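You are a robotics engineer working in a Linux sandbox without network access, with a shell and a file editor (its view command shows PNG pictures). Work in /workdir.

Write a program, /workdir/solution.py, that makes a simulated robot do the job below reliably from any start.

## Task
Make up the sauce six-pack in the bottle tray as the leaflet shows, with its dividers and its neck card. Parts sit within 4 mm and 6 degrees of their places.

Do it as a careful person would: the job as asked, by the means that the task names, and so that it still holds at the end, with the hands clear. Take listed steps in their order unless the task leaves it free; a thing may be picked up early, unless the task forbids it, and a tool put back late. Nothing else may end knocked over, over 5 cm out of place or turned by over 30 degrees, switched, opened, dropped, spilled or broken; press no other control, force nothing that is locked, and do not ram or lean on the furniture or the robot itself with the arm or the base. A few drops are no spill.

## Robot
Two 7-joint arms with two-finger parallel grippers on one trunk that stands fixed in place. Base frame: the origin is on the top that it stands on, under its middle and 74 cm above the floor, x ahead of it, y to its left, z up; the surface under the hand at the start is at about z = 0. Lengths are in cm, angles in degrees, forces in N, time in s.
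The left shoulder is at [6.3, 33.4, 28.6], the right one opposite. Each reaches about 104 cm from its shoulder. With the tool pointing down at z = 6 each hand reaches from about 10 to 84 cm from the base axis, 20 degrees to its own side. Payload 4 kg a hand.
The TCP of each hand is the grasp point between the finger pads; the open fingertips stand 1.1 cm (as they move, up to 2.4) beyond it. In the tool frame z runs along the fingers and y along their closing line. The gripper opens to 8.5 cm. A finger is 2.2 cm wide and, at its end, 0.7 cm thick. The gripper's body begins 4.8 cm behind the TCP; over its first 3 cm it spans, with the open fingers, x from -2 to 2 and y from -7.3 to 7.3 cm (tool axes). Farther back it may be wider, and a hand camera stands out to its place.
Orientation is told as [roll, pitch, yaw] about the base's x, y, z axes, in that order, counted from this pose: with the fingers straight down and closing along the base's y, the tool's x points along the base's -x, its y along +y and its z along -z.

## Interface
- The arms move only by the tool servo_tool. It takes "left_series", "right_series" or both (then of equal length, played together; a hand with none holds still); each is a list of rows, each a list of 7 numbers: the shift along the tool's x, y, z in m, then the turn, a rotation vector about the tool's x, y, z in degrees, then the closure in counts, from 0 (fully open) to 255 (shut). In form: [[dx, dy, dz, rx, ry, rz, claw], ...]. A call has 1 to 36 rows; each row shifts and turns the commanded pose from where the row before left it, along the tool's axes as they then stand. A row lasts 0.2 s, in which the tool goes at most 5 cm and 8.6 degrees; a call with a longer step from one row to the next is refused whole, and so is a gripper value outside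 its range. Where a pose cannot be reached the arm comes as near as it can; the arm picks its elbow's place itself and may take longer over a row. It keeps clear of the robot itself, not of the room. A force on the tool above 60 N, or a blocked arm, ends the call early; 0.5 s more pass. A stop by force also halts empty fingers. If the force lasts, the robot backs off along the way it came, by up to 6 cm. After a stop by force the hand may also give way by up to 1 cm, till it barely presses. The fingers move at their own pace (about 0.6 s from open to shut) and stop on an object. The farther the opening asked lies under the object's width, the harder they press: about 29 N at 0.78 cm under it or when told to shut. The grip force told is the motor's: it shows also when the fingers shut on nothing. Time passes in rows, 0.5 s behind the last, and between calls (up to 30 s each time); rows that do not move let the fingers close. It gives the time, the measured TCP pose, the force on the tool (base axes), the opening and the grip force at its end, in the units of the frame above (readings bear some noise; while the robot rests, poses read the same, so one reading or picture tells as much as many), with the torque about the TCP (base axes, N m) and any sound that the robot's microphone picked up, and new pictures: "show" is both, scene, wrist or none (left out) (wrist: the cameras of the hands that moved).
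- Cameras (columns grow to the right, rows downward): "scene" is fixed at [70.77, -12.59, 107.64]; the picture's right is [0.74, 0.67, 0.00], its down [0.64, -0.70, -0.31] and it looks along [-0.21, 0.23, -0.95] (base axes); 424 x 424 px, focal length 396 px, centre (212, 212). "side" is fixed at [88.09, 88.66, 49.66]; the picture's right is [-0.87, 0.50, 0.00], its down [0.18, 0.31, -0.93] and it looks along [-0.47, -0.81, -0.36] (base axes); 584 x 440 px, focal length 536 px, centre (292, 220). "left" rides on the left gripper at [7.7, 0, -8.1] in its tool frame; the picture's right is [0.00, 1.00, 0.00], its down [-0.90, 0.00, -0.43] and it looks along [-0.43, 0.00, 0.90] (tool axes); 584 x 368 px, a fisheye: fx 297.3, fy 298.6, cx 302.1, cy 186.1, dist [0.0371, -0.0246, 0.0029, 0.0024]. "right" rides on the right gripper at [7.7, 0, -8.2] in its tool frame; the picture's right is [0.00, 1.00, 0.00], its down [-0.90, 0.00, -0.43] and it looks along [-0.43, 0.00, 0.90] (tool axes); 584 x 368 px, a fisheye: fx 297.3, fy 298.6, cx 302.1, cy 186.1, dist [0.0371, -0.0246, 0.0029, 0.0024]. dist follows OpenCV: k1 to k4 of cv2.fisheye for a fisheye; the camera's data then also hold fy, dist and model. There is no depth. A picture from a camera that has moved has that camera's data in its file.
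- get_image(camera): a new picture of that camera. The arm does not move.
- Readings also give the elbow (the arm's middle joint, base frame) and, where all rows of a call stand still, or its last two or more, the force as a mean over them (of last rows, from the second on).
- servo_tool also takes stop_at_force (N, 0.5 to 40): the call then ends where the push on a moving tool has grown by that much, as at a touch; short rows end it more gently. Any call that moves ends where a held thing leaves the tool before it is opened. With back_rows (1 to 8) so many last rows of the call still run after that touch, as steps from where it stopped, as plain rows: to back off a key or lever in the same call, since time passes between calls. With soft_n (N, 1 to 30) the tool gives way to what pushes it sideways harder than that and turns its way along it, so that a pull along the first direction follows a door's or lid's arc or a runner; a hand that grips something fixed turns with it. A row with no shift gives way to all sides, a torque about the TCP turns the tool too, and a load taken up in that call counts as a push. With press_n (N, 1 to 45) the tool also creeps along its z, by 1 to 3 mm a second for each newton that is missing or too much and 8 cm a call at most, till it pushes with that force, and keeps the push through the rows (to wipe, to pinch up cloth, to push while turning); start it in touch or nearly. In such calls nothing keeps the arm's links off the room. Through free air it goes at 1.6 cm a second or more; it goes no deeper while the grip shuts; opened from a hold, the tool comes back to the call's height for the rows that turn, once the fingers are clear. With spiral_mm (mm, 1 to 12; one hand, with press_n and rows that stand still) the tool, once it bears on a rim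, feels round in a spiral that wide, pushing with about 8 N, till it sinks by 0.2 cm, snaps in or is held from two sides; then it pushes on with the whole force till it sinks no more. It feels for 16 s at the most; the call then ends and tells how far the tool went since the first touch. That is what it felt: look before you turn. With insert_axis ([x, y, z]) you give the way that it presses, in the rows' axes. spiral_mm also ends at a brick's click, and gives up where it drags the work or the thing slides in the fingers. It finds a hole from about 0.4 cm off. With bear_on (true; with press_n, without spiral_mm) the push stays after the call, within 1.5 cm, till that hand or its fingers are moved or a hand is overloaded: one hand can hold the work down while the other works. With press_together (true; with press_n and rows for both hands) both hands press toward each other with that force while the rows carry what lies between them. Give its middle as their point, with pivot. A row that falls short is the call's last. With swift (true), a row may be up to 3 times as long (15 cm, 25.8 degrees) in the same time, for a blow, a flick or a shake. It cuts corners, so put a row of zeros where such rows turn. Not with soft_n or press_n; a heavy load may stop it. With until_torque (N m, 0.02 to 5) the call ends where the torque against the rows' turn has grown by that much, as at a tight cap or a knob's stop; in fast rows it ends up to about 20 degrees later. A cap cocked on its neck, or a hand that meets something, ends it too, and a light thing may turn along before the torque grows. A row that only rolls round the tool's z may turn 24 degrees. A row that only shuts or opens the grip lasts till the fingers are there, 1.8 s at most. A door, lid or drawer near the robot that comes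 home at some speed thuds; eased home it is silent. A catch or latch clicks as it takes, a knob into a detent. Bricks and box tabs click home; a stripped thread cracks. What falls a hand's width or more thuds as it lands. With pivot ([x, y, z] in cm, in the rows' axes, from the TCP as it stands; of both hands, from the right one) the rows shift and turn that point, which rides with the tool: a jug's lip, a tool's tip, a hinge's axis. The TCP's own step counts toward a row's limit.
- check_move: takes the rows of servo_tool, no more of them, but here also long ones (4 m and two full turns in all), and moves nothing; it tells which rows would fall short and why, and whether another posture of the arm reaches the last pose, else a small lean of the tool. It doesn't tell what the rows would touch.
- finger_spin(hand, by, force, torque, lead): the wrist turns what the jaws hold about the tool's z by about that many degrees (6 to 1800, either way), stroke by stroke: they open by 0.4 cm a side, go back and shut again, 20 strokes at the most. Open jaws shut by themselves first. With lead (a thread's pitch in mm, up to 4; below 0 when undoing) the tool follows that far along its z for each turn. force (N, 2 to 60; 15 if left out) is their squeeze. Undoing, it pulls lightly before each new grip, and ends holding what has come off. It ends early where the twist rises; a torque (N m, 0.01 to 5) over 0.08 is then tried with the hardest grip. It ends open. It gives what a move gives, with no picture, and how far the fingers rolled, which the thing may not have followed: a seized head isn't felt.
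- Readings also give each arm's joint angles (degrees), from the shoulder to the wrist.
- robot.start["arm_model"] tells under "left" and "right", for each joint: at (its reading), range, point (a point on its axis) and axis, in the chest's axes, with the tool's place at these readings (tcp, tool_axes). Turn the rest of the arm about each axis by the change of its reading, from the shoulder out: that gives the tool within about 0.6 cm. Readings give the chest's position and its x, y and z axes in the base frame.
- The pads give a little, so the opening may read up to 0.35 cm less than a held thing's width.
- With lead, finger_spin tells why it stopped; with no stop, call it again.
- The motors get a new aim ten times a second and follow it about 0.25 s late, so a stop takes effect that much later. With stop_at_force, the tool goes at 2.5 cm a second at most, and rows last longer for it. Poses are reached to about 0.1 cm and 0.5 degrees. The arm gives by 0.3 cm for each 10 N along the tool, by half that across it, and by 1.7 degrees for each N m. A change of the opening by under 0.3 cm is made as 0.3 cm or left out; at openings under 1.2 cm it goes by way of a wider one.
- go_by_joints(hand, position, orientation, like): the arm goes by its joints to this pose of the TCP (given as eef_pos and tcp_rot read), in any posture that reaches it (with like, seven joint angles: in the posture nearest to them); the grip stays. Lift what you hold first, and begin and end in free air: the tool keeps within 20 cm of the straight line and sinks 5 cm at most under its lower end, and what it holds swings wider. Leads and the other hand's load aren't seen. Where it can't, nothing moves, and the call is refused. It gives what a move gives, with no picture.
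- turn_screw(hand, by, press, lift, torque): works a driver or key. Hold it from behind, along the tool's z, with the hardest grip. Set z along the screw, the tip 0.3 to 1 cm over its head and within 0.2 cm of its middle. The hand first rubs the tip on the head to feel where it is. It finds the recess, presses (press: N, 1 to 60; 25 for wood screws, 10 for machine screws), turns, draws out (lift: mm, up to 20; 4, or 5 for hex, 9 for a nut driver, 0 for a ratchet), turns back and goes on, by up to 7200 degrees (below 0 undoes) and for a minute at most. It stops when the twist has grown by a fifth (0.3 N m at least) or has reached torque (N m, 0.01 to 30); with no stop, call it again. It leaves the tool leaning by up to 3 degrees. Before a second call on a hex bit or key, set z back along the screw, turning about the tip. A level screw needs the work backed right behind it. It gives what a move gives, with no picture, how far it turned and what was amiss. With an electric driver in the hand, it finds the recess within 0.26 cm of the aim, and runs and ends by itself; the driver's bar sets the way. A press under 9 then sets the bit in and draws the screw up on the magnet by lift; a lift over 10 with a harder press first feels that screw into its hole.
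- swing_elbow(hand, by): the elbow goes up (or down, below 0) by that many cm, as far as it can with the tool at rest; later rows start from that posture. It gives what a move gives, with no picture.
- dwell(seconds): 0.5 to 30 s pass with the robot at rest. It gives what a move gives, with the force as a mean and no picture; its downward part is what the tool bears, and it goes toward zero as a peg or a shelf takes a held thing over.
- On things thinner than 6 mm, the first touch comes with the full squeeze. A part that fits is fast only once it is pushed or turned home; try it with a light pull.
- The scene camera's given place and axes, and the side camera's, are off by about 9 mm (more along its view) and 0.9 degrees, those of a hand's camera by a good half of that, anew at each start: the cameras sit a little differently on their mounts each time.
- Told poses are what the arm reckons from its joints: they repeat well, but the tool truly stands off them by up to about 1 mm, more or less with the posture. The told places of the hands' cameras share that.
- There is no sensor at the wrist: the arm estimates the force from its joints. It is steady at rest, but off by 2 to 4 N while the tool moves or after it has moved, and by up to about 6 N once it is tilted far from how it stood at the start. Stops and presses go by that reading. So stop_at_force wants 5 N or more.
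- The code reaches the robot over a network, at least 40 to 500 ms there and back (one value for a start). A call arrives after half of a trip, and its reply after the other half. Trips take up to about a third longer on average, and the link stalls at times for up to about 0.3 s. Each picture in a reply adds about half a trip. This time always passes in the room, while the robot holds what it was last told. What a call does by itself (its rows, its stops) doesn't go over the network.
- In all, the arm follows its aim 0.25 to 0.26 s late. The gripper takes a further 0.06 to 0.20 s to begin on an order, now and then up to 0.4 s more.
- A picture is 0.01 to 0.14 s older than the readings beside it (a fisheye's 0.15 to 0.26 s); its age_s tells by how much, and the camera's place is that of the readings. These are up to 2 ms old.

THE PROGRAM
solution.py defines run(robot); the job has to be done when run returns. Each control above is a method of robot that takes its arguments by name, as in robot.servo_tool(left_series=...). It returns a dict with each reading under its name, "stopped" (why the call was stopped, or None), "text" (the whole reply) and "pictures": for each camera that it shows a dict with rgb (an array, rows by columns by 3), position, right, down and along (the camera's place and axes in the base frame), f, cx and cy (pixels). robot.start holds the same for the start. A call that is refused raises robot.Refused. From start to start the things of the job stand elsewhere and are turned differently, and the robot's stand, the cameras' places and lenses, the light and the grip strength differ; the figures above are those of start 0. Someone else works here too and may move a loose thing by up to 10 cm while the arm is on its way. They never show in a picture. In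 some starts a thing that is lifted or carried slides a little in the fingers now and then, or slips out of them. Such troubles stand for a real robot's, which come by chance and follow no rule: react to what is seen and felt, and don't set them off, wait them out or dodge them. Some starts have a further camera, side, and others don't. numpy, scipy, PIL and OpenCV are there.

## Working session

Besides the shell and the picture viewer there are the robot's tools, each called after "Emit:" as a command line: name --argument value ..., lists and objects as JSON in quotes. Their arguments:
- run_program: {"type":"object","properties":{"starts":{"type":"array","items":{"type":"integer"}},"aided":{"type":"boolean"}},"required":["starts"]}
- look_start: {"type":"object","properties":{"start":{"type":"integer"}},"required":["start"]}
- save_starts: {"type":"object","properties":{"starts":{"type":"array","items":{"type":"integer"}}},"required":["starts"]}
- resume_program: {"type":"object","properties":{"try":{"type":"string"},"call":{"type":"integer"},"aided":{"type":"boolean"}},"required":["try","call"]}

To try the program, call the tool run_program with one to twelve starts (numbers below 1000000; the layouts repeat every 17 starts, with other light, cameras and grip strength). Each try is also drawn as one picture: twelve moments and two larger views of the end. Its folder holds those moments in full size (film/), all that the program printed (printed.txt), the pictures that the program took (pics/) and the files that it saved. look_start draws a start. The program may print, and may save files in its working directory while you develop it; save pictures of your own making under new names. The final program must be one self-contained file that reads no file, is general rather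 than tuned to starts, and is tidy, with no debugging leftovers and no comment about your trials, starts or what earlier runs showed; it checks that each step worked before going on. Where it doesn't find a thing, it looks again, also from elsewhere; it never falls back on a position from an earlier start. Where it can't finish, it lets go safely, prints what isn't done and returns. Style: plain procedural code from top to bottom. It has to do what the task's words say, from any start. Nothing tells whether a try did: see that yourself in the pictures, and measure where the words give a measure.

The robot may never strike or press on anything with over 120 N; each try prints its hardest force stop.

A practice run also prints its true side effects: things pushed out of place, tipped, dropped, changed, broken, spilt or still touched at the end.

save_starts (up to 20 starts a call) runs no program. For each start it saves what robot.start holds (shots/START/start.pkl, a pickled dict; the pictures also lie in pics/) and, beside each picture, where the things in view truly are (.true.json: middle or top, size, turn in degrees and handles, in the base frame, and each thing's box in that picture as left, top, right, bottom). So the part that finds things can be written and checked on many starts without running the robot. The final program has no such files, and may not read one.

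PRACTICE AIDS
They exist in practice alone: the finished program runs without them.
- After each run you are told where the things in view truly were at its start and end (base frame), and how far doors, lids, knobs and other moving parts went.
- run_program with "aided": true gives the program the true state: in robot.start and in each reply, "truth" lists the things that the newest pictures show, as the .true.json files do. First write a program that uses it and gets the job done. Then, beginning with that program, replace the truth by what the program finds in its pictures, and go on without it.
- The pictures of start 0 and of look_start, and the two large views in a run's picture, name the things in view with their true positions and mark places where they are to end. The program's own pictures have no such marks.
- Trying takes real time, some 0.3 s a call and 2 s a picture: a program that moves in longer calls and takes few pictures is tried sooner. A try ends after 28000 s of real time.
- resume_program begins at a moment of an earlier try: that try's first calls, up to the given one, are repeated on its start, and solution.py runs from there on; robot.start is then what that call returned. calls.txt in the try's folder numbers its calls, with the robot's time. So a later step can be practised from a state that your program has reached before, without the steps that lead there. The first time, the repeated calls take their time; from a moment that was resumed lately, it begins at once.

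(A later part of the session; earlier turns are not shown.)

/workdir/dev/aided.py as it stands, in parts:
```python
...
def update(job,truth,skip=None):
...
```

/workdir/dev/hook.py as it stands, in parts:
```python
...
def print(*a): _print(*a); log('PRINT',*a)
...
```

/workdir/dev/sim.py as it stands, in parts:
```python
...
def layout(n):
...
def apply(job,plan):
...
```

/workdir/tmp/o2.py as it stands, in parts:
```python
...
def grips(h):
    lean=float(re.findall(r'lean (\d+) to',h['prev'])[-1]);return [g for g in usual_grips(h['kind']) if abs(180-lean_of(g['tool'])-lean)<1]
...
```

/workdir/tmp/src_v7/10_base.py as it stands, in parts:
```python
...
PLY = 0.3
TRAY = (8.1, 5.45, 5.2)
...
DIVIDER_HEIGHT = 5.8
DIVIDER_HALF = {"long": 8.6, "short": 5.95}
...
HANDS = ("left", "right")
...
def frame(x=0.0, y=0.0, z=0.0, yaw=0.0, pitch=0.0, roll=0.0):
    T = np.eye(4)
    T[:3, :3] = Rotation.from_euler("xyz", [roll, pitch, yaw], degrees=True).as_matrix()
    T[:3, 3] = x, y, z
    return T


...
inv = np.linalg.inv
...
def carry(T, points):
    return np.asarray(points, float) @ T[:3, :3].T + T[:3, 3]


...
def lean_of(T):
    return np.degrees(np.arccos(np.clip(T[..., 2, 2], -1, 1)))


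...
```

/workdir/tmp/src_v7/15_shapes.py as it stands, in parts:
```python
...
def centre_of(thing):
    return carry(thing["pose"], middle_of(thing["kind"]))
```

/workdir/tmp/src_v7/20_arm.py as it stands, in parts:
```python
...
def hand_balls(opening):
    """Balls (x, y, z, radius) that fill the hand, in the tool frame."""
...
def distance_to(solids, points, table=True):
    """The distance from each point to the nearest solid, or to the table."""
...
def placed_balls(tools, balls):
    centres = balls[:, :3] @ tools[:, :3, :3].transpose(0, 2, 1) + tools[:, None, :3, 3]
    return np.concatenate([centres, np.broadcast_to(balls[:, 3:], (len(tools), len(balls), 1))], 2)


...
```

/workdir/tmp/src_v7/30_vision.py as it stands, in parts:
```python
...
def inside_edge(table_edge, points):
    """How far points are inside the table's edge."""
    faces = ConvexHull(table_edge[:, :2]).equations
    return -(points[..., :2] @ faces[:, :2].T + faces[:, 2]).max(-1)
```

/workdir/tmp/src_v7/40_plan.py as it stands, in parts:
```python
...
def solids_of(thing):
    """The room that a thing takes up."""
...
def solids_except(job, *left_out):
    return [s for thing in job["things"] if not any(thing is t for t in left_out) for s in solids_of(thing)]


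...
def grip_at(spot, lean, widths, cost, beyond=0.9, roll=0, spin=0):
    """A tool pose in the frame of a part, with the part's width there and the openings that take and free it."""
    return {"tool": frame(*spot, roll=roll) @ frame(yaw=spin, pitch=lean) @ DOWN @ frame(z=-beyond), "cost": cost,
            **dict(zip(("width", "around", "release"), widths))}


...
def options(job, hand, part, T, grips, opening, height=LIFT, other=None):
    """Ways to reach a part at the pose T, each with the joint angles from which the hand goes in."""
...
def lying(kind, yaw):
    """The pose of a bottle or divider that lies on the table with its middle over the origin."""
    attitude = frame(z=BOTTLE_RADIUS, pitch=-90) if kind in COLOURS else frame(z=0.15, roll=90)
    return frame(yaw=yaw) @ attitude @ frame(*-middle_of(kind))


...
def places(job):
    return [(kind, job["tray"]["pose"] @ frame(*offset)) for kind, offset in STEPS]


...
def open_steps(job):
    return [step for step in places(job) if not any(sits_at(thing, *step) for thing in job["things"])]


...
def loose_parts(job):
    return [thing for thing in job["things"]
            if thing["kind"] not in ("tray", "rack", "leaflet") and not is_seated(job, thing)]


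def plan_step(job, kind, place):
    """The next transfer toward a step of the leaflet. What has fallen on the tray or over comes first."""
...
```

View /workdir/tmp/m.png

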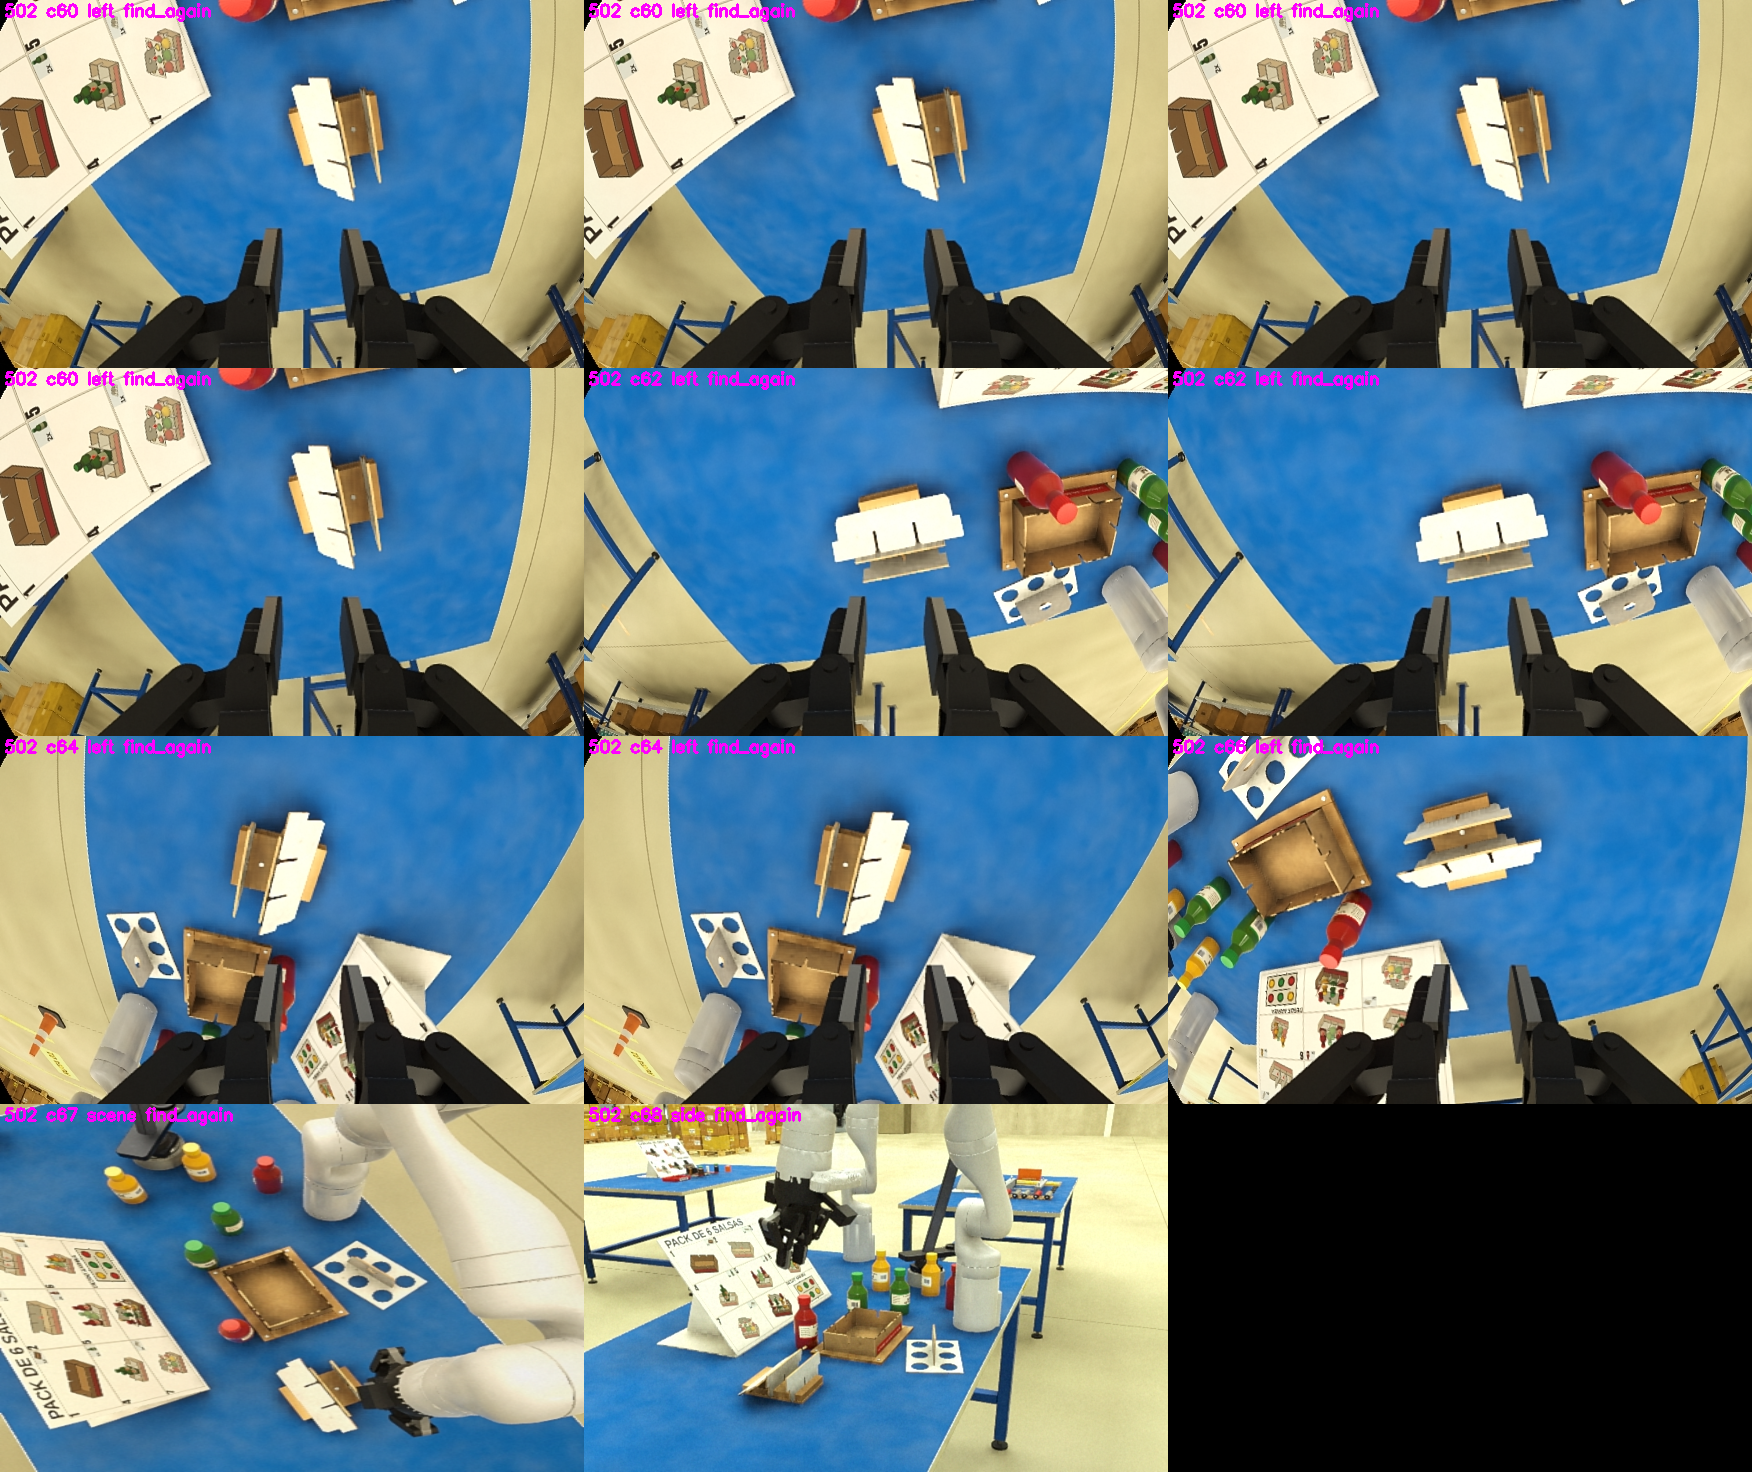

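```bash
cd /workdir && cat >> dev/sim.py <<'EOF'


def lean_pose(job,part,rng,family):
    """a divider that leans on something"""
    rack,tray=job['rack']['pose'],job['tray']['pose'];H=DIVIDER_HEIGHT
    others=[p for p in loose_parts(job) if p['kind'] in DIVIDER_HALF and p is not part]
    own=carry(inv(rack),centre_of(part))[1]
    for _ in range(3000):
        s=rng.choice([-1,1]);x=rng.normal(0,1.2);flip=frame(yaw=rng.choice([0,180]))
        if family=='neighbour':   # foot on the rack, top on a neighbour
            ys=[carry(inv(rack),centre_of(p))[1] for p in others]
            if not ys: return False
            y=min(ys,key=lambda y:abs(y-own));s=np.sign(y-own);d=rng.uniform(1.6,5.2)
            if abs(y-own)>5: return False
            a=np.arctan2(d,4.4) if d<3.78 else np.arcsin(d/H)
            T=rack@frame(x,y-s*(d+.33),2.1,roll=-s*np.degrees(a))
        elif family=='rackside':  # foot on the table, on the rack's edge
            d=rng.uniform(1.0,5.0);a=np.arctan2(d,2.0)
            side=rng.choice([0,0,90])
            T=rack@frame(yaw=side)@frame(x,-s*((5.6 if not side else 4)+d+.2/np.cos(a)*np.cos(a)),.15+.1,roll=-s*np.degrees(a))
        elif family=='racktop':
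            T=rack@frame(x,own+rng.uniform(-3,3),2.02)@lying(part['kind'],rng.normal(0,12)+rng.choice([0,180]))
        elif family=='trayside':  # foot on the frame or table, top on the outer wall
            side=rng.choice([0,90]);w=TRAY[1] if not side else TRAY[0];d=rng.uniform(2.2,5.5)
            a=np.arcsin(d/H) if d>2.6 else np.arctan2(d,5.1)
            T=tray@frame(yaw=side)@frame(rng.normal(0,3),-s*(w+d+.2),.2,roll=-s*np.degrees(a))
        elif family=='traytop':
            T=tray@frame(rng.normal(0,3),rng.normal(0,2.5),6.12 if len(open_steps(job))<10 else 5.22)@lying(part['kind'],rng.uniform(0,360))
        elif family=='trayin':
            d=rng.uniform(1.2,4.8);a=np.arcsin(d/H) if d>3.1 else np.arctan2(d,4.9)
            if part['kind']=='long': T=tray@frame(x/5,s*(TRAY[1]-.5-d),2.15-0*d,roll=-s*np.degrees(a))
            else: T=tray@frame(x,s*(TRAY[1]-.55-d),.5,roll=-s*np.degrees(a))
        T=T@flip
        pts=carry(T,np.array([(a,0,z) for a in np.linspace(-1,1,25)*(DIVIDER_HALF[part['kind']]-1) for z in np.linspace(0,H,15)]))
        if distance_to(solids_except(job,part)+job['fixed'],pts,table=False).min()>0.0 and inside_edge(job['edge'],pts).min()>1:
            part['pose']=T;return True
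    return False
def lean_case(seed,family):
    rng=np.random.default_rng(seed);job=layout(seed%17);k=rng.integers(2 if family=='neighbour' else 3)
    for kind,place in places(job)[:k]:
        ps=[p for p in loose_parts(job) if p['kind']==kind];ps[rng.integers(len(ps))]['pose']=place
    kind,place=places(job)[k];ps=[p for p in loose_parts(job) if p['kind']==kind];part=ps[rng.integers(len(ps))]
    return (job,part) if lean_pose(job,part,rng,family) else (None,None)
EOF
cat > tmp/n.py <<'EOF'
exec(open('dev/sim.py').read())
for family in sys.argv[1].split(','):
  good=total=0
  for seed in eval(sys.argv[2]):
    job,part=lean_case(seed,family)
    if not job: continue
    c,l=centre_of(part),lean_of(part['pose']);out=[];t0=time.process_time();ok=False
    try:
        for _ in range(8):
            ok=not any(p is part for p in loose_parts(job))
            if ok: break
            out.append(apply(job,plan_step(job,*open_steps(job)[0])))
    except Trouble as e: out.append('-')
    good+=ok;total+=1
    print('OK ' if ok else 'BAD',family,seed,part['kind'],c.round(0),f'lean {l:.0f}',' '.join(out),f'{time.process_time()-t0:.0f}s',flush=True)
  print('==',family,good,total,flush=True)
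EOF
export OMP_NUM_THREADS=1; (timeout 560 python tmp/n.py neighbour,rackside,racktop 'range(17)' > tmp/n0.txt 2>&1 & timeout 560 python tmp/n.py trayside,traytop,trayin 'range(17)' > tmp/n1.txt 2>&1; wait); cat tmp/n0.txt tmp/n1.txt
```

```text
BAD neighbour 0 short [ 38. -19.   5.] lean 21 l2(0.3,3.0)^ - 2s
OK  neighbour 1 long [23. -1.  4.] lean 60 r21(5.8,7.2)>l7(0.3,2.6) 3s
BAD neighbour 2 short [24. 50.  5.] lean 24 - 0s
BAD neighbour 3 short [ 37. -19.   4.] lean 40 r2(0.3,3.0)^ - 1s
BAD neighbour 4 short [ 21. -11.   5.] lean 23 l1(0.3,3.0)^ - 1s
BAD neighbour 5 short [22. 50.  5.] lean 31 l10(0.3,3.0)^ - 5s
BAD neighbour 6 long [53. 43.  5.] lean 34 - 0s
BAD neighbour 7 short [22. 50.  5.] lean 29 l3(0.3,3.0)^ - 4s
BAD neighbour 8 short [ 37. -39.   4.] lean 37 r4(0.3,3.0)^ - 3s
BAD neighbour 9 long [55. 44.  4.] lean 49 - 0s
BAD neighbour 10 short [22. 51.  5.] lean 26 l8(0.3,3.0)^ - 7s
BAD neighbour 11 long [18. 12.  5.] lean 21 - 0s
BAD neighbour 12 short [24. 49.  5.] lean 27 - 0s
BAD neighbour 13 short [ 13. -19.   5.] lean 30 - 0s
OK  neighbour 14 long [12. -1.  4.] lean 54 l19(5.8,7.2)>r8(0.3,2.6) 8s
BAD neighbour 15 short [22. 52.  5.] lean 22 l4(0.3,3.0)^ - 17s
BAD neighbour 16 short [23. 49.  5.] lean 33 l4(0.3,3.0)^ - 20s
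== neighbour 2 17
OK  rackside 0 short [ 41. -19.   3.] lean 28 l7(0.3,2.6) 0s
OK  rackside 1 short [29.  1.  2.] lean 64 rDRAG[13. -9.] l11(5.8,7.2)>r10(0.3,2.6) 6s
OK  rackside 2 short [31. 50.  3.] lean 34 lDRAG[ 3. 16.] l12(5.8,7.2)>r10(0.3,2.6) 6s
OK  rackside 3 short [ 41. -19.   2.] lean 48 rDRAG[  8. -14.] r12(5.8,7.2)>l9(0.3,2.6) 10s
OK  rackside 4 short [21. -8.  2.] lean 40 lDRAG[4. 4.] l11(5.8,7.2)>r9(0.3,2.6) 5s
OK  rackside 5 short [25. 54.  2.] lean 47 lDRAG[-1.  6.] l12(5.8,7.2)>r10(0.3,2.6) 18s
OK  rackside 6 short [52. 42.  3.] lean 31 l8(0.3,2.6) 0s
OK  rackside 7 short [19. 50.  2.] lean 44 lDRAG[-0. 16.] l11(5.8,7.2)>r10(0.3,2.6) 7s
OK  rackside 8 short [ 28. -39.   1.] lean 65 rDRAG[-6.  2.] l12(5.8,7.2)>r9(0.3,2.6) 2s
OK  rackside 9 short [49. 53.  2.] lean 64 lDRAG[4. 9.] l12(5.8,7.2)>r10(0.3,2.6) 7s
OK  rackside 10 short [24. 54.  3.] lean 39 lDRAG[-16.   3.] l15(5.8,7.2)>r10(0.3,2.6) 5s
OK  rackside 11 long [15. 16.  3.] lean 29 l10(0.3,2.6) 0s
OK  rackside 12 short [19. 49.  2.] lean 41 lDRAG[ 3. 16.] l12(5.8,7.2)>r10(0.3,2.6) 15s
OK  rackside 13 short [ 15. -21.   2.] lean 46 lDRAG[ 6. -1.] l12(5.8,7.2)>r9(0.3,2.6) 5s
OK  rackside 14 long [8. 0. 2.] lean 61 rDRAG[-3.  5.] r13(5.8,7.2)>l10(0.3,2.6) 6s
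OK  rackside 15 short [19. 52.  3.] lean 31 l10(0.3,2.6) 0s
OK  rackside 16 short [25. 44.  1.] lean 66 lDRAG[-0. -3.] rDRAG[ 3. -2.] l13(5.8,7.2)>r10(0.3,2.6) 6s
== rackside 17 17
OK  racktop 0 short [ 42. -19.   2.] lean 90 l12(5.8,7.2)>r9(0.3,2.6) 0s
OK  racktop 1 short [23. -1.  2.] lean 90 l12(5.8,7.2)>r9(0.3,2.6) 0s
OK  racktop 2 short [23. 50.  2.] lean 90 l13(5.8,7.2)>r10(0.3,2.6) 2s
OK  racktop 3 short [ 35. -19.   2.] lean 90 l12(5.8,7.2)>r9(0.3,2.6) 0s
OK  racktop 4 short [ 24. -14.   2.] lean 90 l11(5.8,7.4)>r9(0.3,2.6) 1s
OK  racktop 5 short [20. 50.  2.] lean 90 l14(5.8,7.2)>r10(0.3,2.6) 2s
OK  racktop 6 short [53. 44.  2.] lean 90 lDRAG[ 9. -5.] l16(5.8,6.4)>r14(0.3,2.6) 18s
OK  racktop 7 short [19. 50.  2.] lean 90 l13(5.8,7.2)>r10(0.3,2.6) 4s
OK  racktop 8 short [ 34. -38.   2.] lean 90 r13(5.8,7.2)>l9(0.3,2.6) 0s
OK  racktop 9 short [56. 46.  2.] lean 90 l14(5.8,6.4)>r10(0.3,2.6) 9s
OK  racktop 10 short [19. 51.  2.] lean 90 l14(5.8,7.2)>r10(0.3,2.6) 1s
OK  racktop 11 long [16. 15.  2.] lean 90 r12(5.8,7.4)>l7(0.3,2.6) 1s
OK  racktop 12 short [19. 49.  2.] lean 90 lDRAG[ 3. 16.] l12(5.8,7.2)>r14(0.3,2.6) 17s
OK  racktop 13 short [ 15. -21.   2.] lean 90 l12(5.8,7.2)>r9(0.3,2.6) 0s
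OK  racktop 14 long [ 9. -1.  2.] lean 90 lDRAG[  4. -15.] l12(5.8,7.2)>r10(0.3,2.6) 4s
OK  racktop 15 short [18. 52.  2.] lean 90 l14(5.8,7.2)>r9(0.3,2.6) 7s
OK  racktop 16 short [28. 51.  2.] lean 90 l12(5.8,7.2)>r14(0.3,2.6) 4s
== racktop 17 17
OK  trayside 0 short [44. -4.  3.] lean 25 rDRAG[-2. -6.] l14(5.8,6.4)>r9(0.3,2.6) 4s
OK  trayside 1 short [55. 17.  2.] lean 56 lDRAG[  7. -15.] l11(5.8,7.2)>r14(0.3,2.6) 8s
OK  trayside 2 short [28. 22.  2.] lean 46 lDRAG[ 9. -5.] l12(5.8,7.2)>r14(0.3,2.6) 10s
OK  trayside 3 short [41. -5.  3.] lean 26 lDRAG[-5. -3.] l7(0.3,2.6) 4s
OK  trayside 4 short [32. -5.  1.] lean 65 lDRAG[ 11. -11.] l11(5.8,7.2)>r9(0.3,2.6) 9s
OK  trayside 5 short [27. 20.  3.] lean 25 lDRAG[ 5. -3.] l12(5.8,7.2)>r10(0.3,2.6) 6s
OK  trayside 6 short [34. 24.  3.] lean 30 l3(0.3,2.6) l2(2.6,5.0)^ lDRAG[ 2. -6.] l13(5.8,7.2)>r9(0.3,2.6) 19s
OK  trayside 7 short [18. 36.  2.] lean 56 rDRAG[2. 2.] rDRAG[10.  2.] l13(5.8,7.2)>r9(0.3,2.6) 14s
OK  trayside 8 short [ 41. -26.   2.] lean 61 rDRAG[16. -3.] r13(5.8,7.2)>l9(0.3,2.6) 8s
OK  trayside 9 short [22. 26.  2.] lean 51 rDRAG[-3. -0.] l12(0.3,2.6) 5s
OK  trayside 10 short [13. 22.  3.] lean 33 rDRAG[  5. -15.] l12(5.8,7.2)>r10(0.3,2.6) 4s
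OK  trayside 11 long [33. 17.  3.] lean 24 rDRAG[-10.   3.] r13(5.8,7.2)>l7(0.3,2.6) 3s
OK  trayside 12 short [28. 22.  2.] lean 63 rDRAG[ -0. -16.] l12(5.8,7.2)>r14(0.3,2.6) 13s
OK  trayside 13 short [39. -9.  1.] lean 69 lDRAG[5. 3.] lDRAG[ 2. -2.] l14(5.8,6.4)>r9(0.3,2.6) 12s
OK  trayside 14 long [21. 36.  2.] lean 60 rDRAG[6. 1.] lDRAG[8. 6.] l12(5.8,7.2)>r8(0.3,2.6) 8s
OK  trayside 15 short [28. 22.  2.] lean 40 lDRAG[ 3. 16.] l13(0.3,2.6) 8s
OK  trayside 16 short [12. 23.  1.] lean 70 rDRAG[-8. -6.] r13(5.8,7.2)>l10(0.3,2.6) 5s
== trayside 17 17
OK  traytop 0 short [41.  5.  6.] lean 90 l10(5.8,7.4)>r10(0.3,2.6) 1s
OK  traytop 1 short [42.  9.  6.] lean 90 l10(5.8,7.4)>r9(0.3,2.6) 0s
OK  traytop 2 short [24. 32.  6.] lean 90 l14(5.8,7.2)>r10(0.3,2.6) 4s
OK  traytop 3 short [41.  3.  6.] lean 90 l11(5.8,7.2)>r9(0.3,2.6) 0s
OK  traytop 4 short [43.  2.  6.] lean 90 l10(5.8,7.4)>r9(0.3,2.6) 0s
OK  traytop 5 short [23. 24.  6.] lean 90 r11(5.8,7.4)>l10(0.3,2.6) 2s
OK  traytop 6 short [34. 30.  6.] lean 90 l11(5.8,7.2)>r10(0.3,2.6) 13s
OK  traytop 7 short [19. 28.  6.] lean 90 l18(5.8,7.2)>r13(0.3,2.6) 4s
OK  traytop 8 short [ 46. -16.   6.] lean 90 l9(5.8,7.4)>r13(0.3,2.6) 0s
OK  traytop 9 short [32. 28.  6.] lean 90 l12(5.8,7.4)>r10(0.3,2.6) 7s
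OK  traytop 10 short [19. 24.  6.] lean 90 l19(5.8,7.2)>r12(0.3,2.6) 1s
OK  traytop 11 long [38. 23.  5.] lean 90 l10(5.8,7.4)>r8(0.3,2.6) 2s
OK  traytop 12 short [24. 23.  6.] lean 90 l11(5.8,7.4)>r10(0.3,2.6) 5s
OK  traytop 13 short [30. -1.  6.] lean 90 l11(5.8,7.4)>r9(0.3,2.6) 0s
OK  traytop 14 long [21. 16.  5.] lean 90 l9(5.8,7.4)>r8(0.3,2.6) 1s
OK  traytop 15 short [21. 28.  6.] lean 90 r12(5.8,7.2)>l14(0.3,2.6) 4s
OK  traytop 16 short [25. 22.  6.] lean 90 l21(5.8,7.2)>r10(0.3,2.6) 10s
== traytop 17 17
BAD trayin 11 long [36. 28.  5.] lean 17 l1(2.6,5.0)^ - 1s
BAD trayin 14 long [17. 25.  4.] lean 43 l3(2.6,5.0)^ - 1s
== trayin 0 2
```

```bash
cd /workdir
cat > tmp/o.py <<'EOF'
exec(open('dev/sim.py').read())
def end_grips(kind):
    half=DIVIDER_HALF[kind];out=[]
    own=solids_of({"kind": kind, "pose": frame(), "lost": False})
    for z in (1.6,2.3,3.0,3.8,4.6,5.2):
        for lean in (0,20,35,50,65,80):
            for depth in (0.7,1.2):
              for around in (1.3,2.0):
                for s in (-1,1):
                    x=(half if z>3.5 else half-.9)-depth
                    g=grip_at((s*x,0,z),s*lean,(PLY,around,around),1,1.4);g['tag']=(z,lean,depth,around)
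                    b=placed_balls(g['tool'][None],hand_balls(around))[0]
                    if np.all(distance_to(own,b[:,:3],table=False)>b[:,3]): out.append(g)
    return out
from collections import Counter
C=Counter()
for seed in range(34):
    job,part=lean_case(seed,'neighbour')
    if not job: continue
    G=end_grips(part['kind']);tags=set()
    for h in HANDS:
        for w in options(job,h,part,part['pose'],G,'around'):
            if w['cost']<25: tags.add(w['grip']['tag'])
    C.update(tags)
    print(seed,part['kind'],f"lean {lean_of(part['pose']):.0f} x {carry(inv(job['rack']['pose']),centre_of(part))[0]:.1f}",len(tags),sorted(tags)[:5],flush=True)
print(C.most_common(40))
EOF
OMP_NUM_THREADS=1 timeout 560 python tmp/o.py
```

```text
0 short lean 21 x 0.8 0 []
1 long lean 60 x 1.0 36 [(1.6, 20, 0.7, 1.3), (1.6, 20, 0.7, 2.0), (1.6, 20, 1.2, 1.3), (1.6, 20, 1.2, 2.0), (2.3, 20, 0.7, 1.3)]
2 short lean 24 x -0.5 0 []
3 short lean 40 x 0.5 0 []
4 short lean 23 x 2.0 21 [(3.8, 0, 0.7, 1.3), (3.8, 0, 0.7, 2.0), (3.8, 20, 0.7, 2.0), (3.8, 35, 0.7, 2.0), (3.8, 50, 0.7, 2.0)]
5 short lean 31 x -0.3 0 []
6 long lean 34 x 2.1 38 [(1.6, 0, 0.7, 1.3), (1.6, 0, 0.7, 2.0), (1.6, 0, 1.2, 1.3), (1.6, 0, 1.2, 2.0), (1.6, 35, 0.7, 1.3)]
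7 short lean 29 x -0.3 0 []
8 short lean 37 x 1.1 0 []
9 long lean 49 x 0.3 46 [(1.6, 20, 0.7, 1.3), (1.6, 20, 0.7, 2.0), (1.6, 20, 1.2, 1.3), (1.6, 20, 1.2, 2.0), (1.6, 35, 0.7, 1.3)]
10 short lean 26 x -0.9 0 []
11 long lean 21 x 1.6 96 [(1.6, 0, 0.7, 1.3), (1.6, 0, 0.7, 2.0), (1.6, 0, 1.2, 1.3), (1.6, 0, 1.2, 2.0), (1.6, 20, 0.7, 1.3)]
12 short lean 27 x 0.9 0 []
13 short lean 30 x 1.1 0 []
14 long lean 54 x -1.2 100 [(1.6, 20, 0.7, 1.3), (1.6, 20, 0.7, 2.0), (1.6, 20, 1.2, 1.3), (1.6, 20, 1.2, 2.0), (1.6, 35, 0.7, 1.3)]
15 short lean 22 x -1.7 4 [(5.2, 50, 0.7, 1.3), (5.2, 50, 0.7, 2.0), (5.2, 65, 0.7, 1.3), (5.2, 65, 0.7, 2.0)]
16 short lean 33 x 1.2 0 []
17 short lean 34 x -0.6 0 []
18 short lean 23 x 0.8 0 []
19 short lean 22 x 0.5 0 []
20 short lean 38 x 1.7 2 [(1.6, 35, 0.7, 1.3), (1.6, 35, 0.7, 2.0)]
21 long lean 24 x 1.8 96 [(1.6, 0, 0.7, 1.3), (1.6, 0, 0.7, 2.0), (1.6, 0, 1.2, 1.3), (1.6, 0, 1.2, 2.0), (1.6, 20, 0.7, 1.3)]
22 short lean 43 x -1.6 10 [(1.6, 35, 0.7, 1.3), (1.6, 35, 0.7, 2.0), (1.6, 50, 0.7, 1.3), (1.6, 50, 0.7, 2.0), (1.6, 50, 1.2, 1.3)]
23 long lean 25 x 0.3 73 [(1.6, 0, 0.7, 1.3), (1.6, 0, 0.7, 2.0), (1.6, 20, 0.7, 1.3), (1.6, 20, 0.7, 2.0), (1.6, 35, 0.7, 1.3)]
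24 long lean 38 x 0.4 48 [(1.6, 20, 0.7, 1.3), (1.6, 20, 0.7, 2.0), (1.6, 35, 0.7, 1.3), (1.6, 35, 0.7, 2.0), (1.6, 35, 1.2, 1.3)]
25 short lean 63 x 1.1 0 []
26 short lean 46 x 1.4 0 []
27 long lean 32 x 0.9 16 [(3.0, 50, 0.7, 1.3), (3.0, 50, 0.7, 2.0), (3.0, 50, 1.2, 1.3), (3.0, 50, 1.2, 2.0), (3.8, 50, 0.7, 1.3)]
28 short lean 21 x -0.3 0 []
29 short lean 30 x -0.2 0 []
30 long lean 40 x 0.9 75 [(1.6, 0, 0.7, 1.3), (1.6, 0, 0.7, 2.0), (1.6, 20, 0.7, 1.3), (1.6, 20, 0.7, 2.0), (1.6, 20, 1.2, 1.3)]
31 short lean 37 x 0.7 0 []
32 short lean 32 x -0.0 0 []
33 short lean 30 x 0.7 0 []
[((1.6, 35, 0.7, 2.0), 10), ((1.6, 35, 0.7, 1.3), 10), ((4.6, 20, 0.7, 1.3), 9), ((5.2, 20, 0.7, 1.3), 9), ((3.8, 20, 0.7, 2.0), 9), ((4.6, 20, 0.7, 2.0), 9), ((5.2, 20, 0.7, 2.0), 9), ((4.6, 0, 0.7, 1.3), 9), ((3.8, 0, 0.7, 1.3), 9), ((5.2, 0, 0.7, 1.3), 9), ((4.6, 0, 0.7, 2.0), 9), ((3.8, 0, 0.7, 2.0), 9), ((5.2, 0, 0.7, 2.0), 9), ((5.2, 50, 0.7, 2.0), 9), ((5.2, 50, 0.7, 1.3), 9), ((1.6, 20, 0.7, 1.3), 8), ((3.8, 20, 0.7, 1.3), 8), ((1.6, 20, 0.7, 2.0), 8), ((2.3, 20, 0.7, 1.3), 8), ((3.8, 0, 1.2, 1.3), 8), ((4.6, 0, 1.2, 1.3), 8), ((5.2, 0, 1.2, 1.3), 8), ((3.8, 0, 1.2, 2.0), 8), ((4.6, 0, 1.2, 2.0), 8), ((5.2, 0, 1.2, 2.0), 8), ((4.6, 35, 0.7, 1.3), 8), ((4.6, 35, 0.7, 2.0), 8), ((4.6, 50, 0.7, 1.3), 8), ((3.8, 35, 0.7, 2.0), 8), ((4.6, 50, 0.7, 2.0), 8), ((2.3, 35, 0.7, 1.3), 8), ((3.8, 35, 0.7, 1.3), 8), ((3.8, 20, 1.2, 2.0), 7), ((3.0, 20, 0.7, 2.0), 7), ((2.3, 20, 0.7, 2.0), 7), ((3.8, 20, 1.2, 1.3), 7), ((3.0, 20, 0.7, 1.3), 7), ((4.6, 20, 1.2, 1.3), 7), ((5.2, 35, 0.7, 1.3), 7), ((5.2, 35, 0.7, 2.0), 7)]
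```

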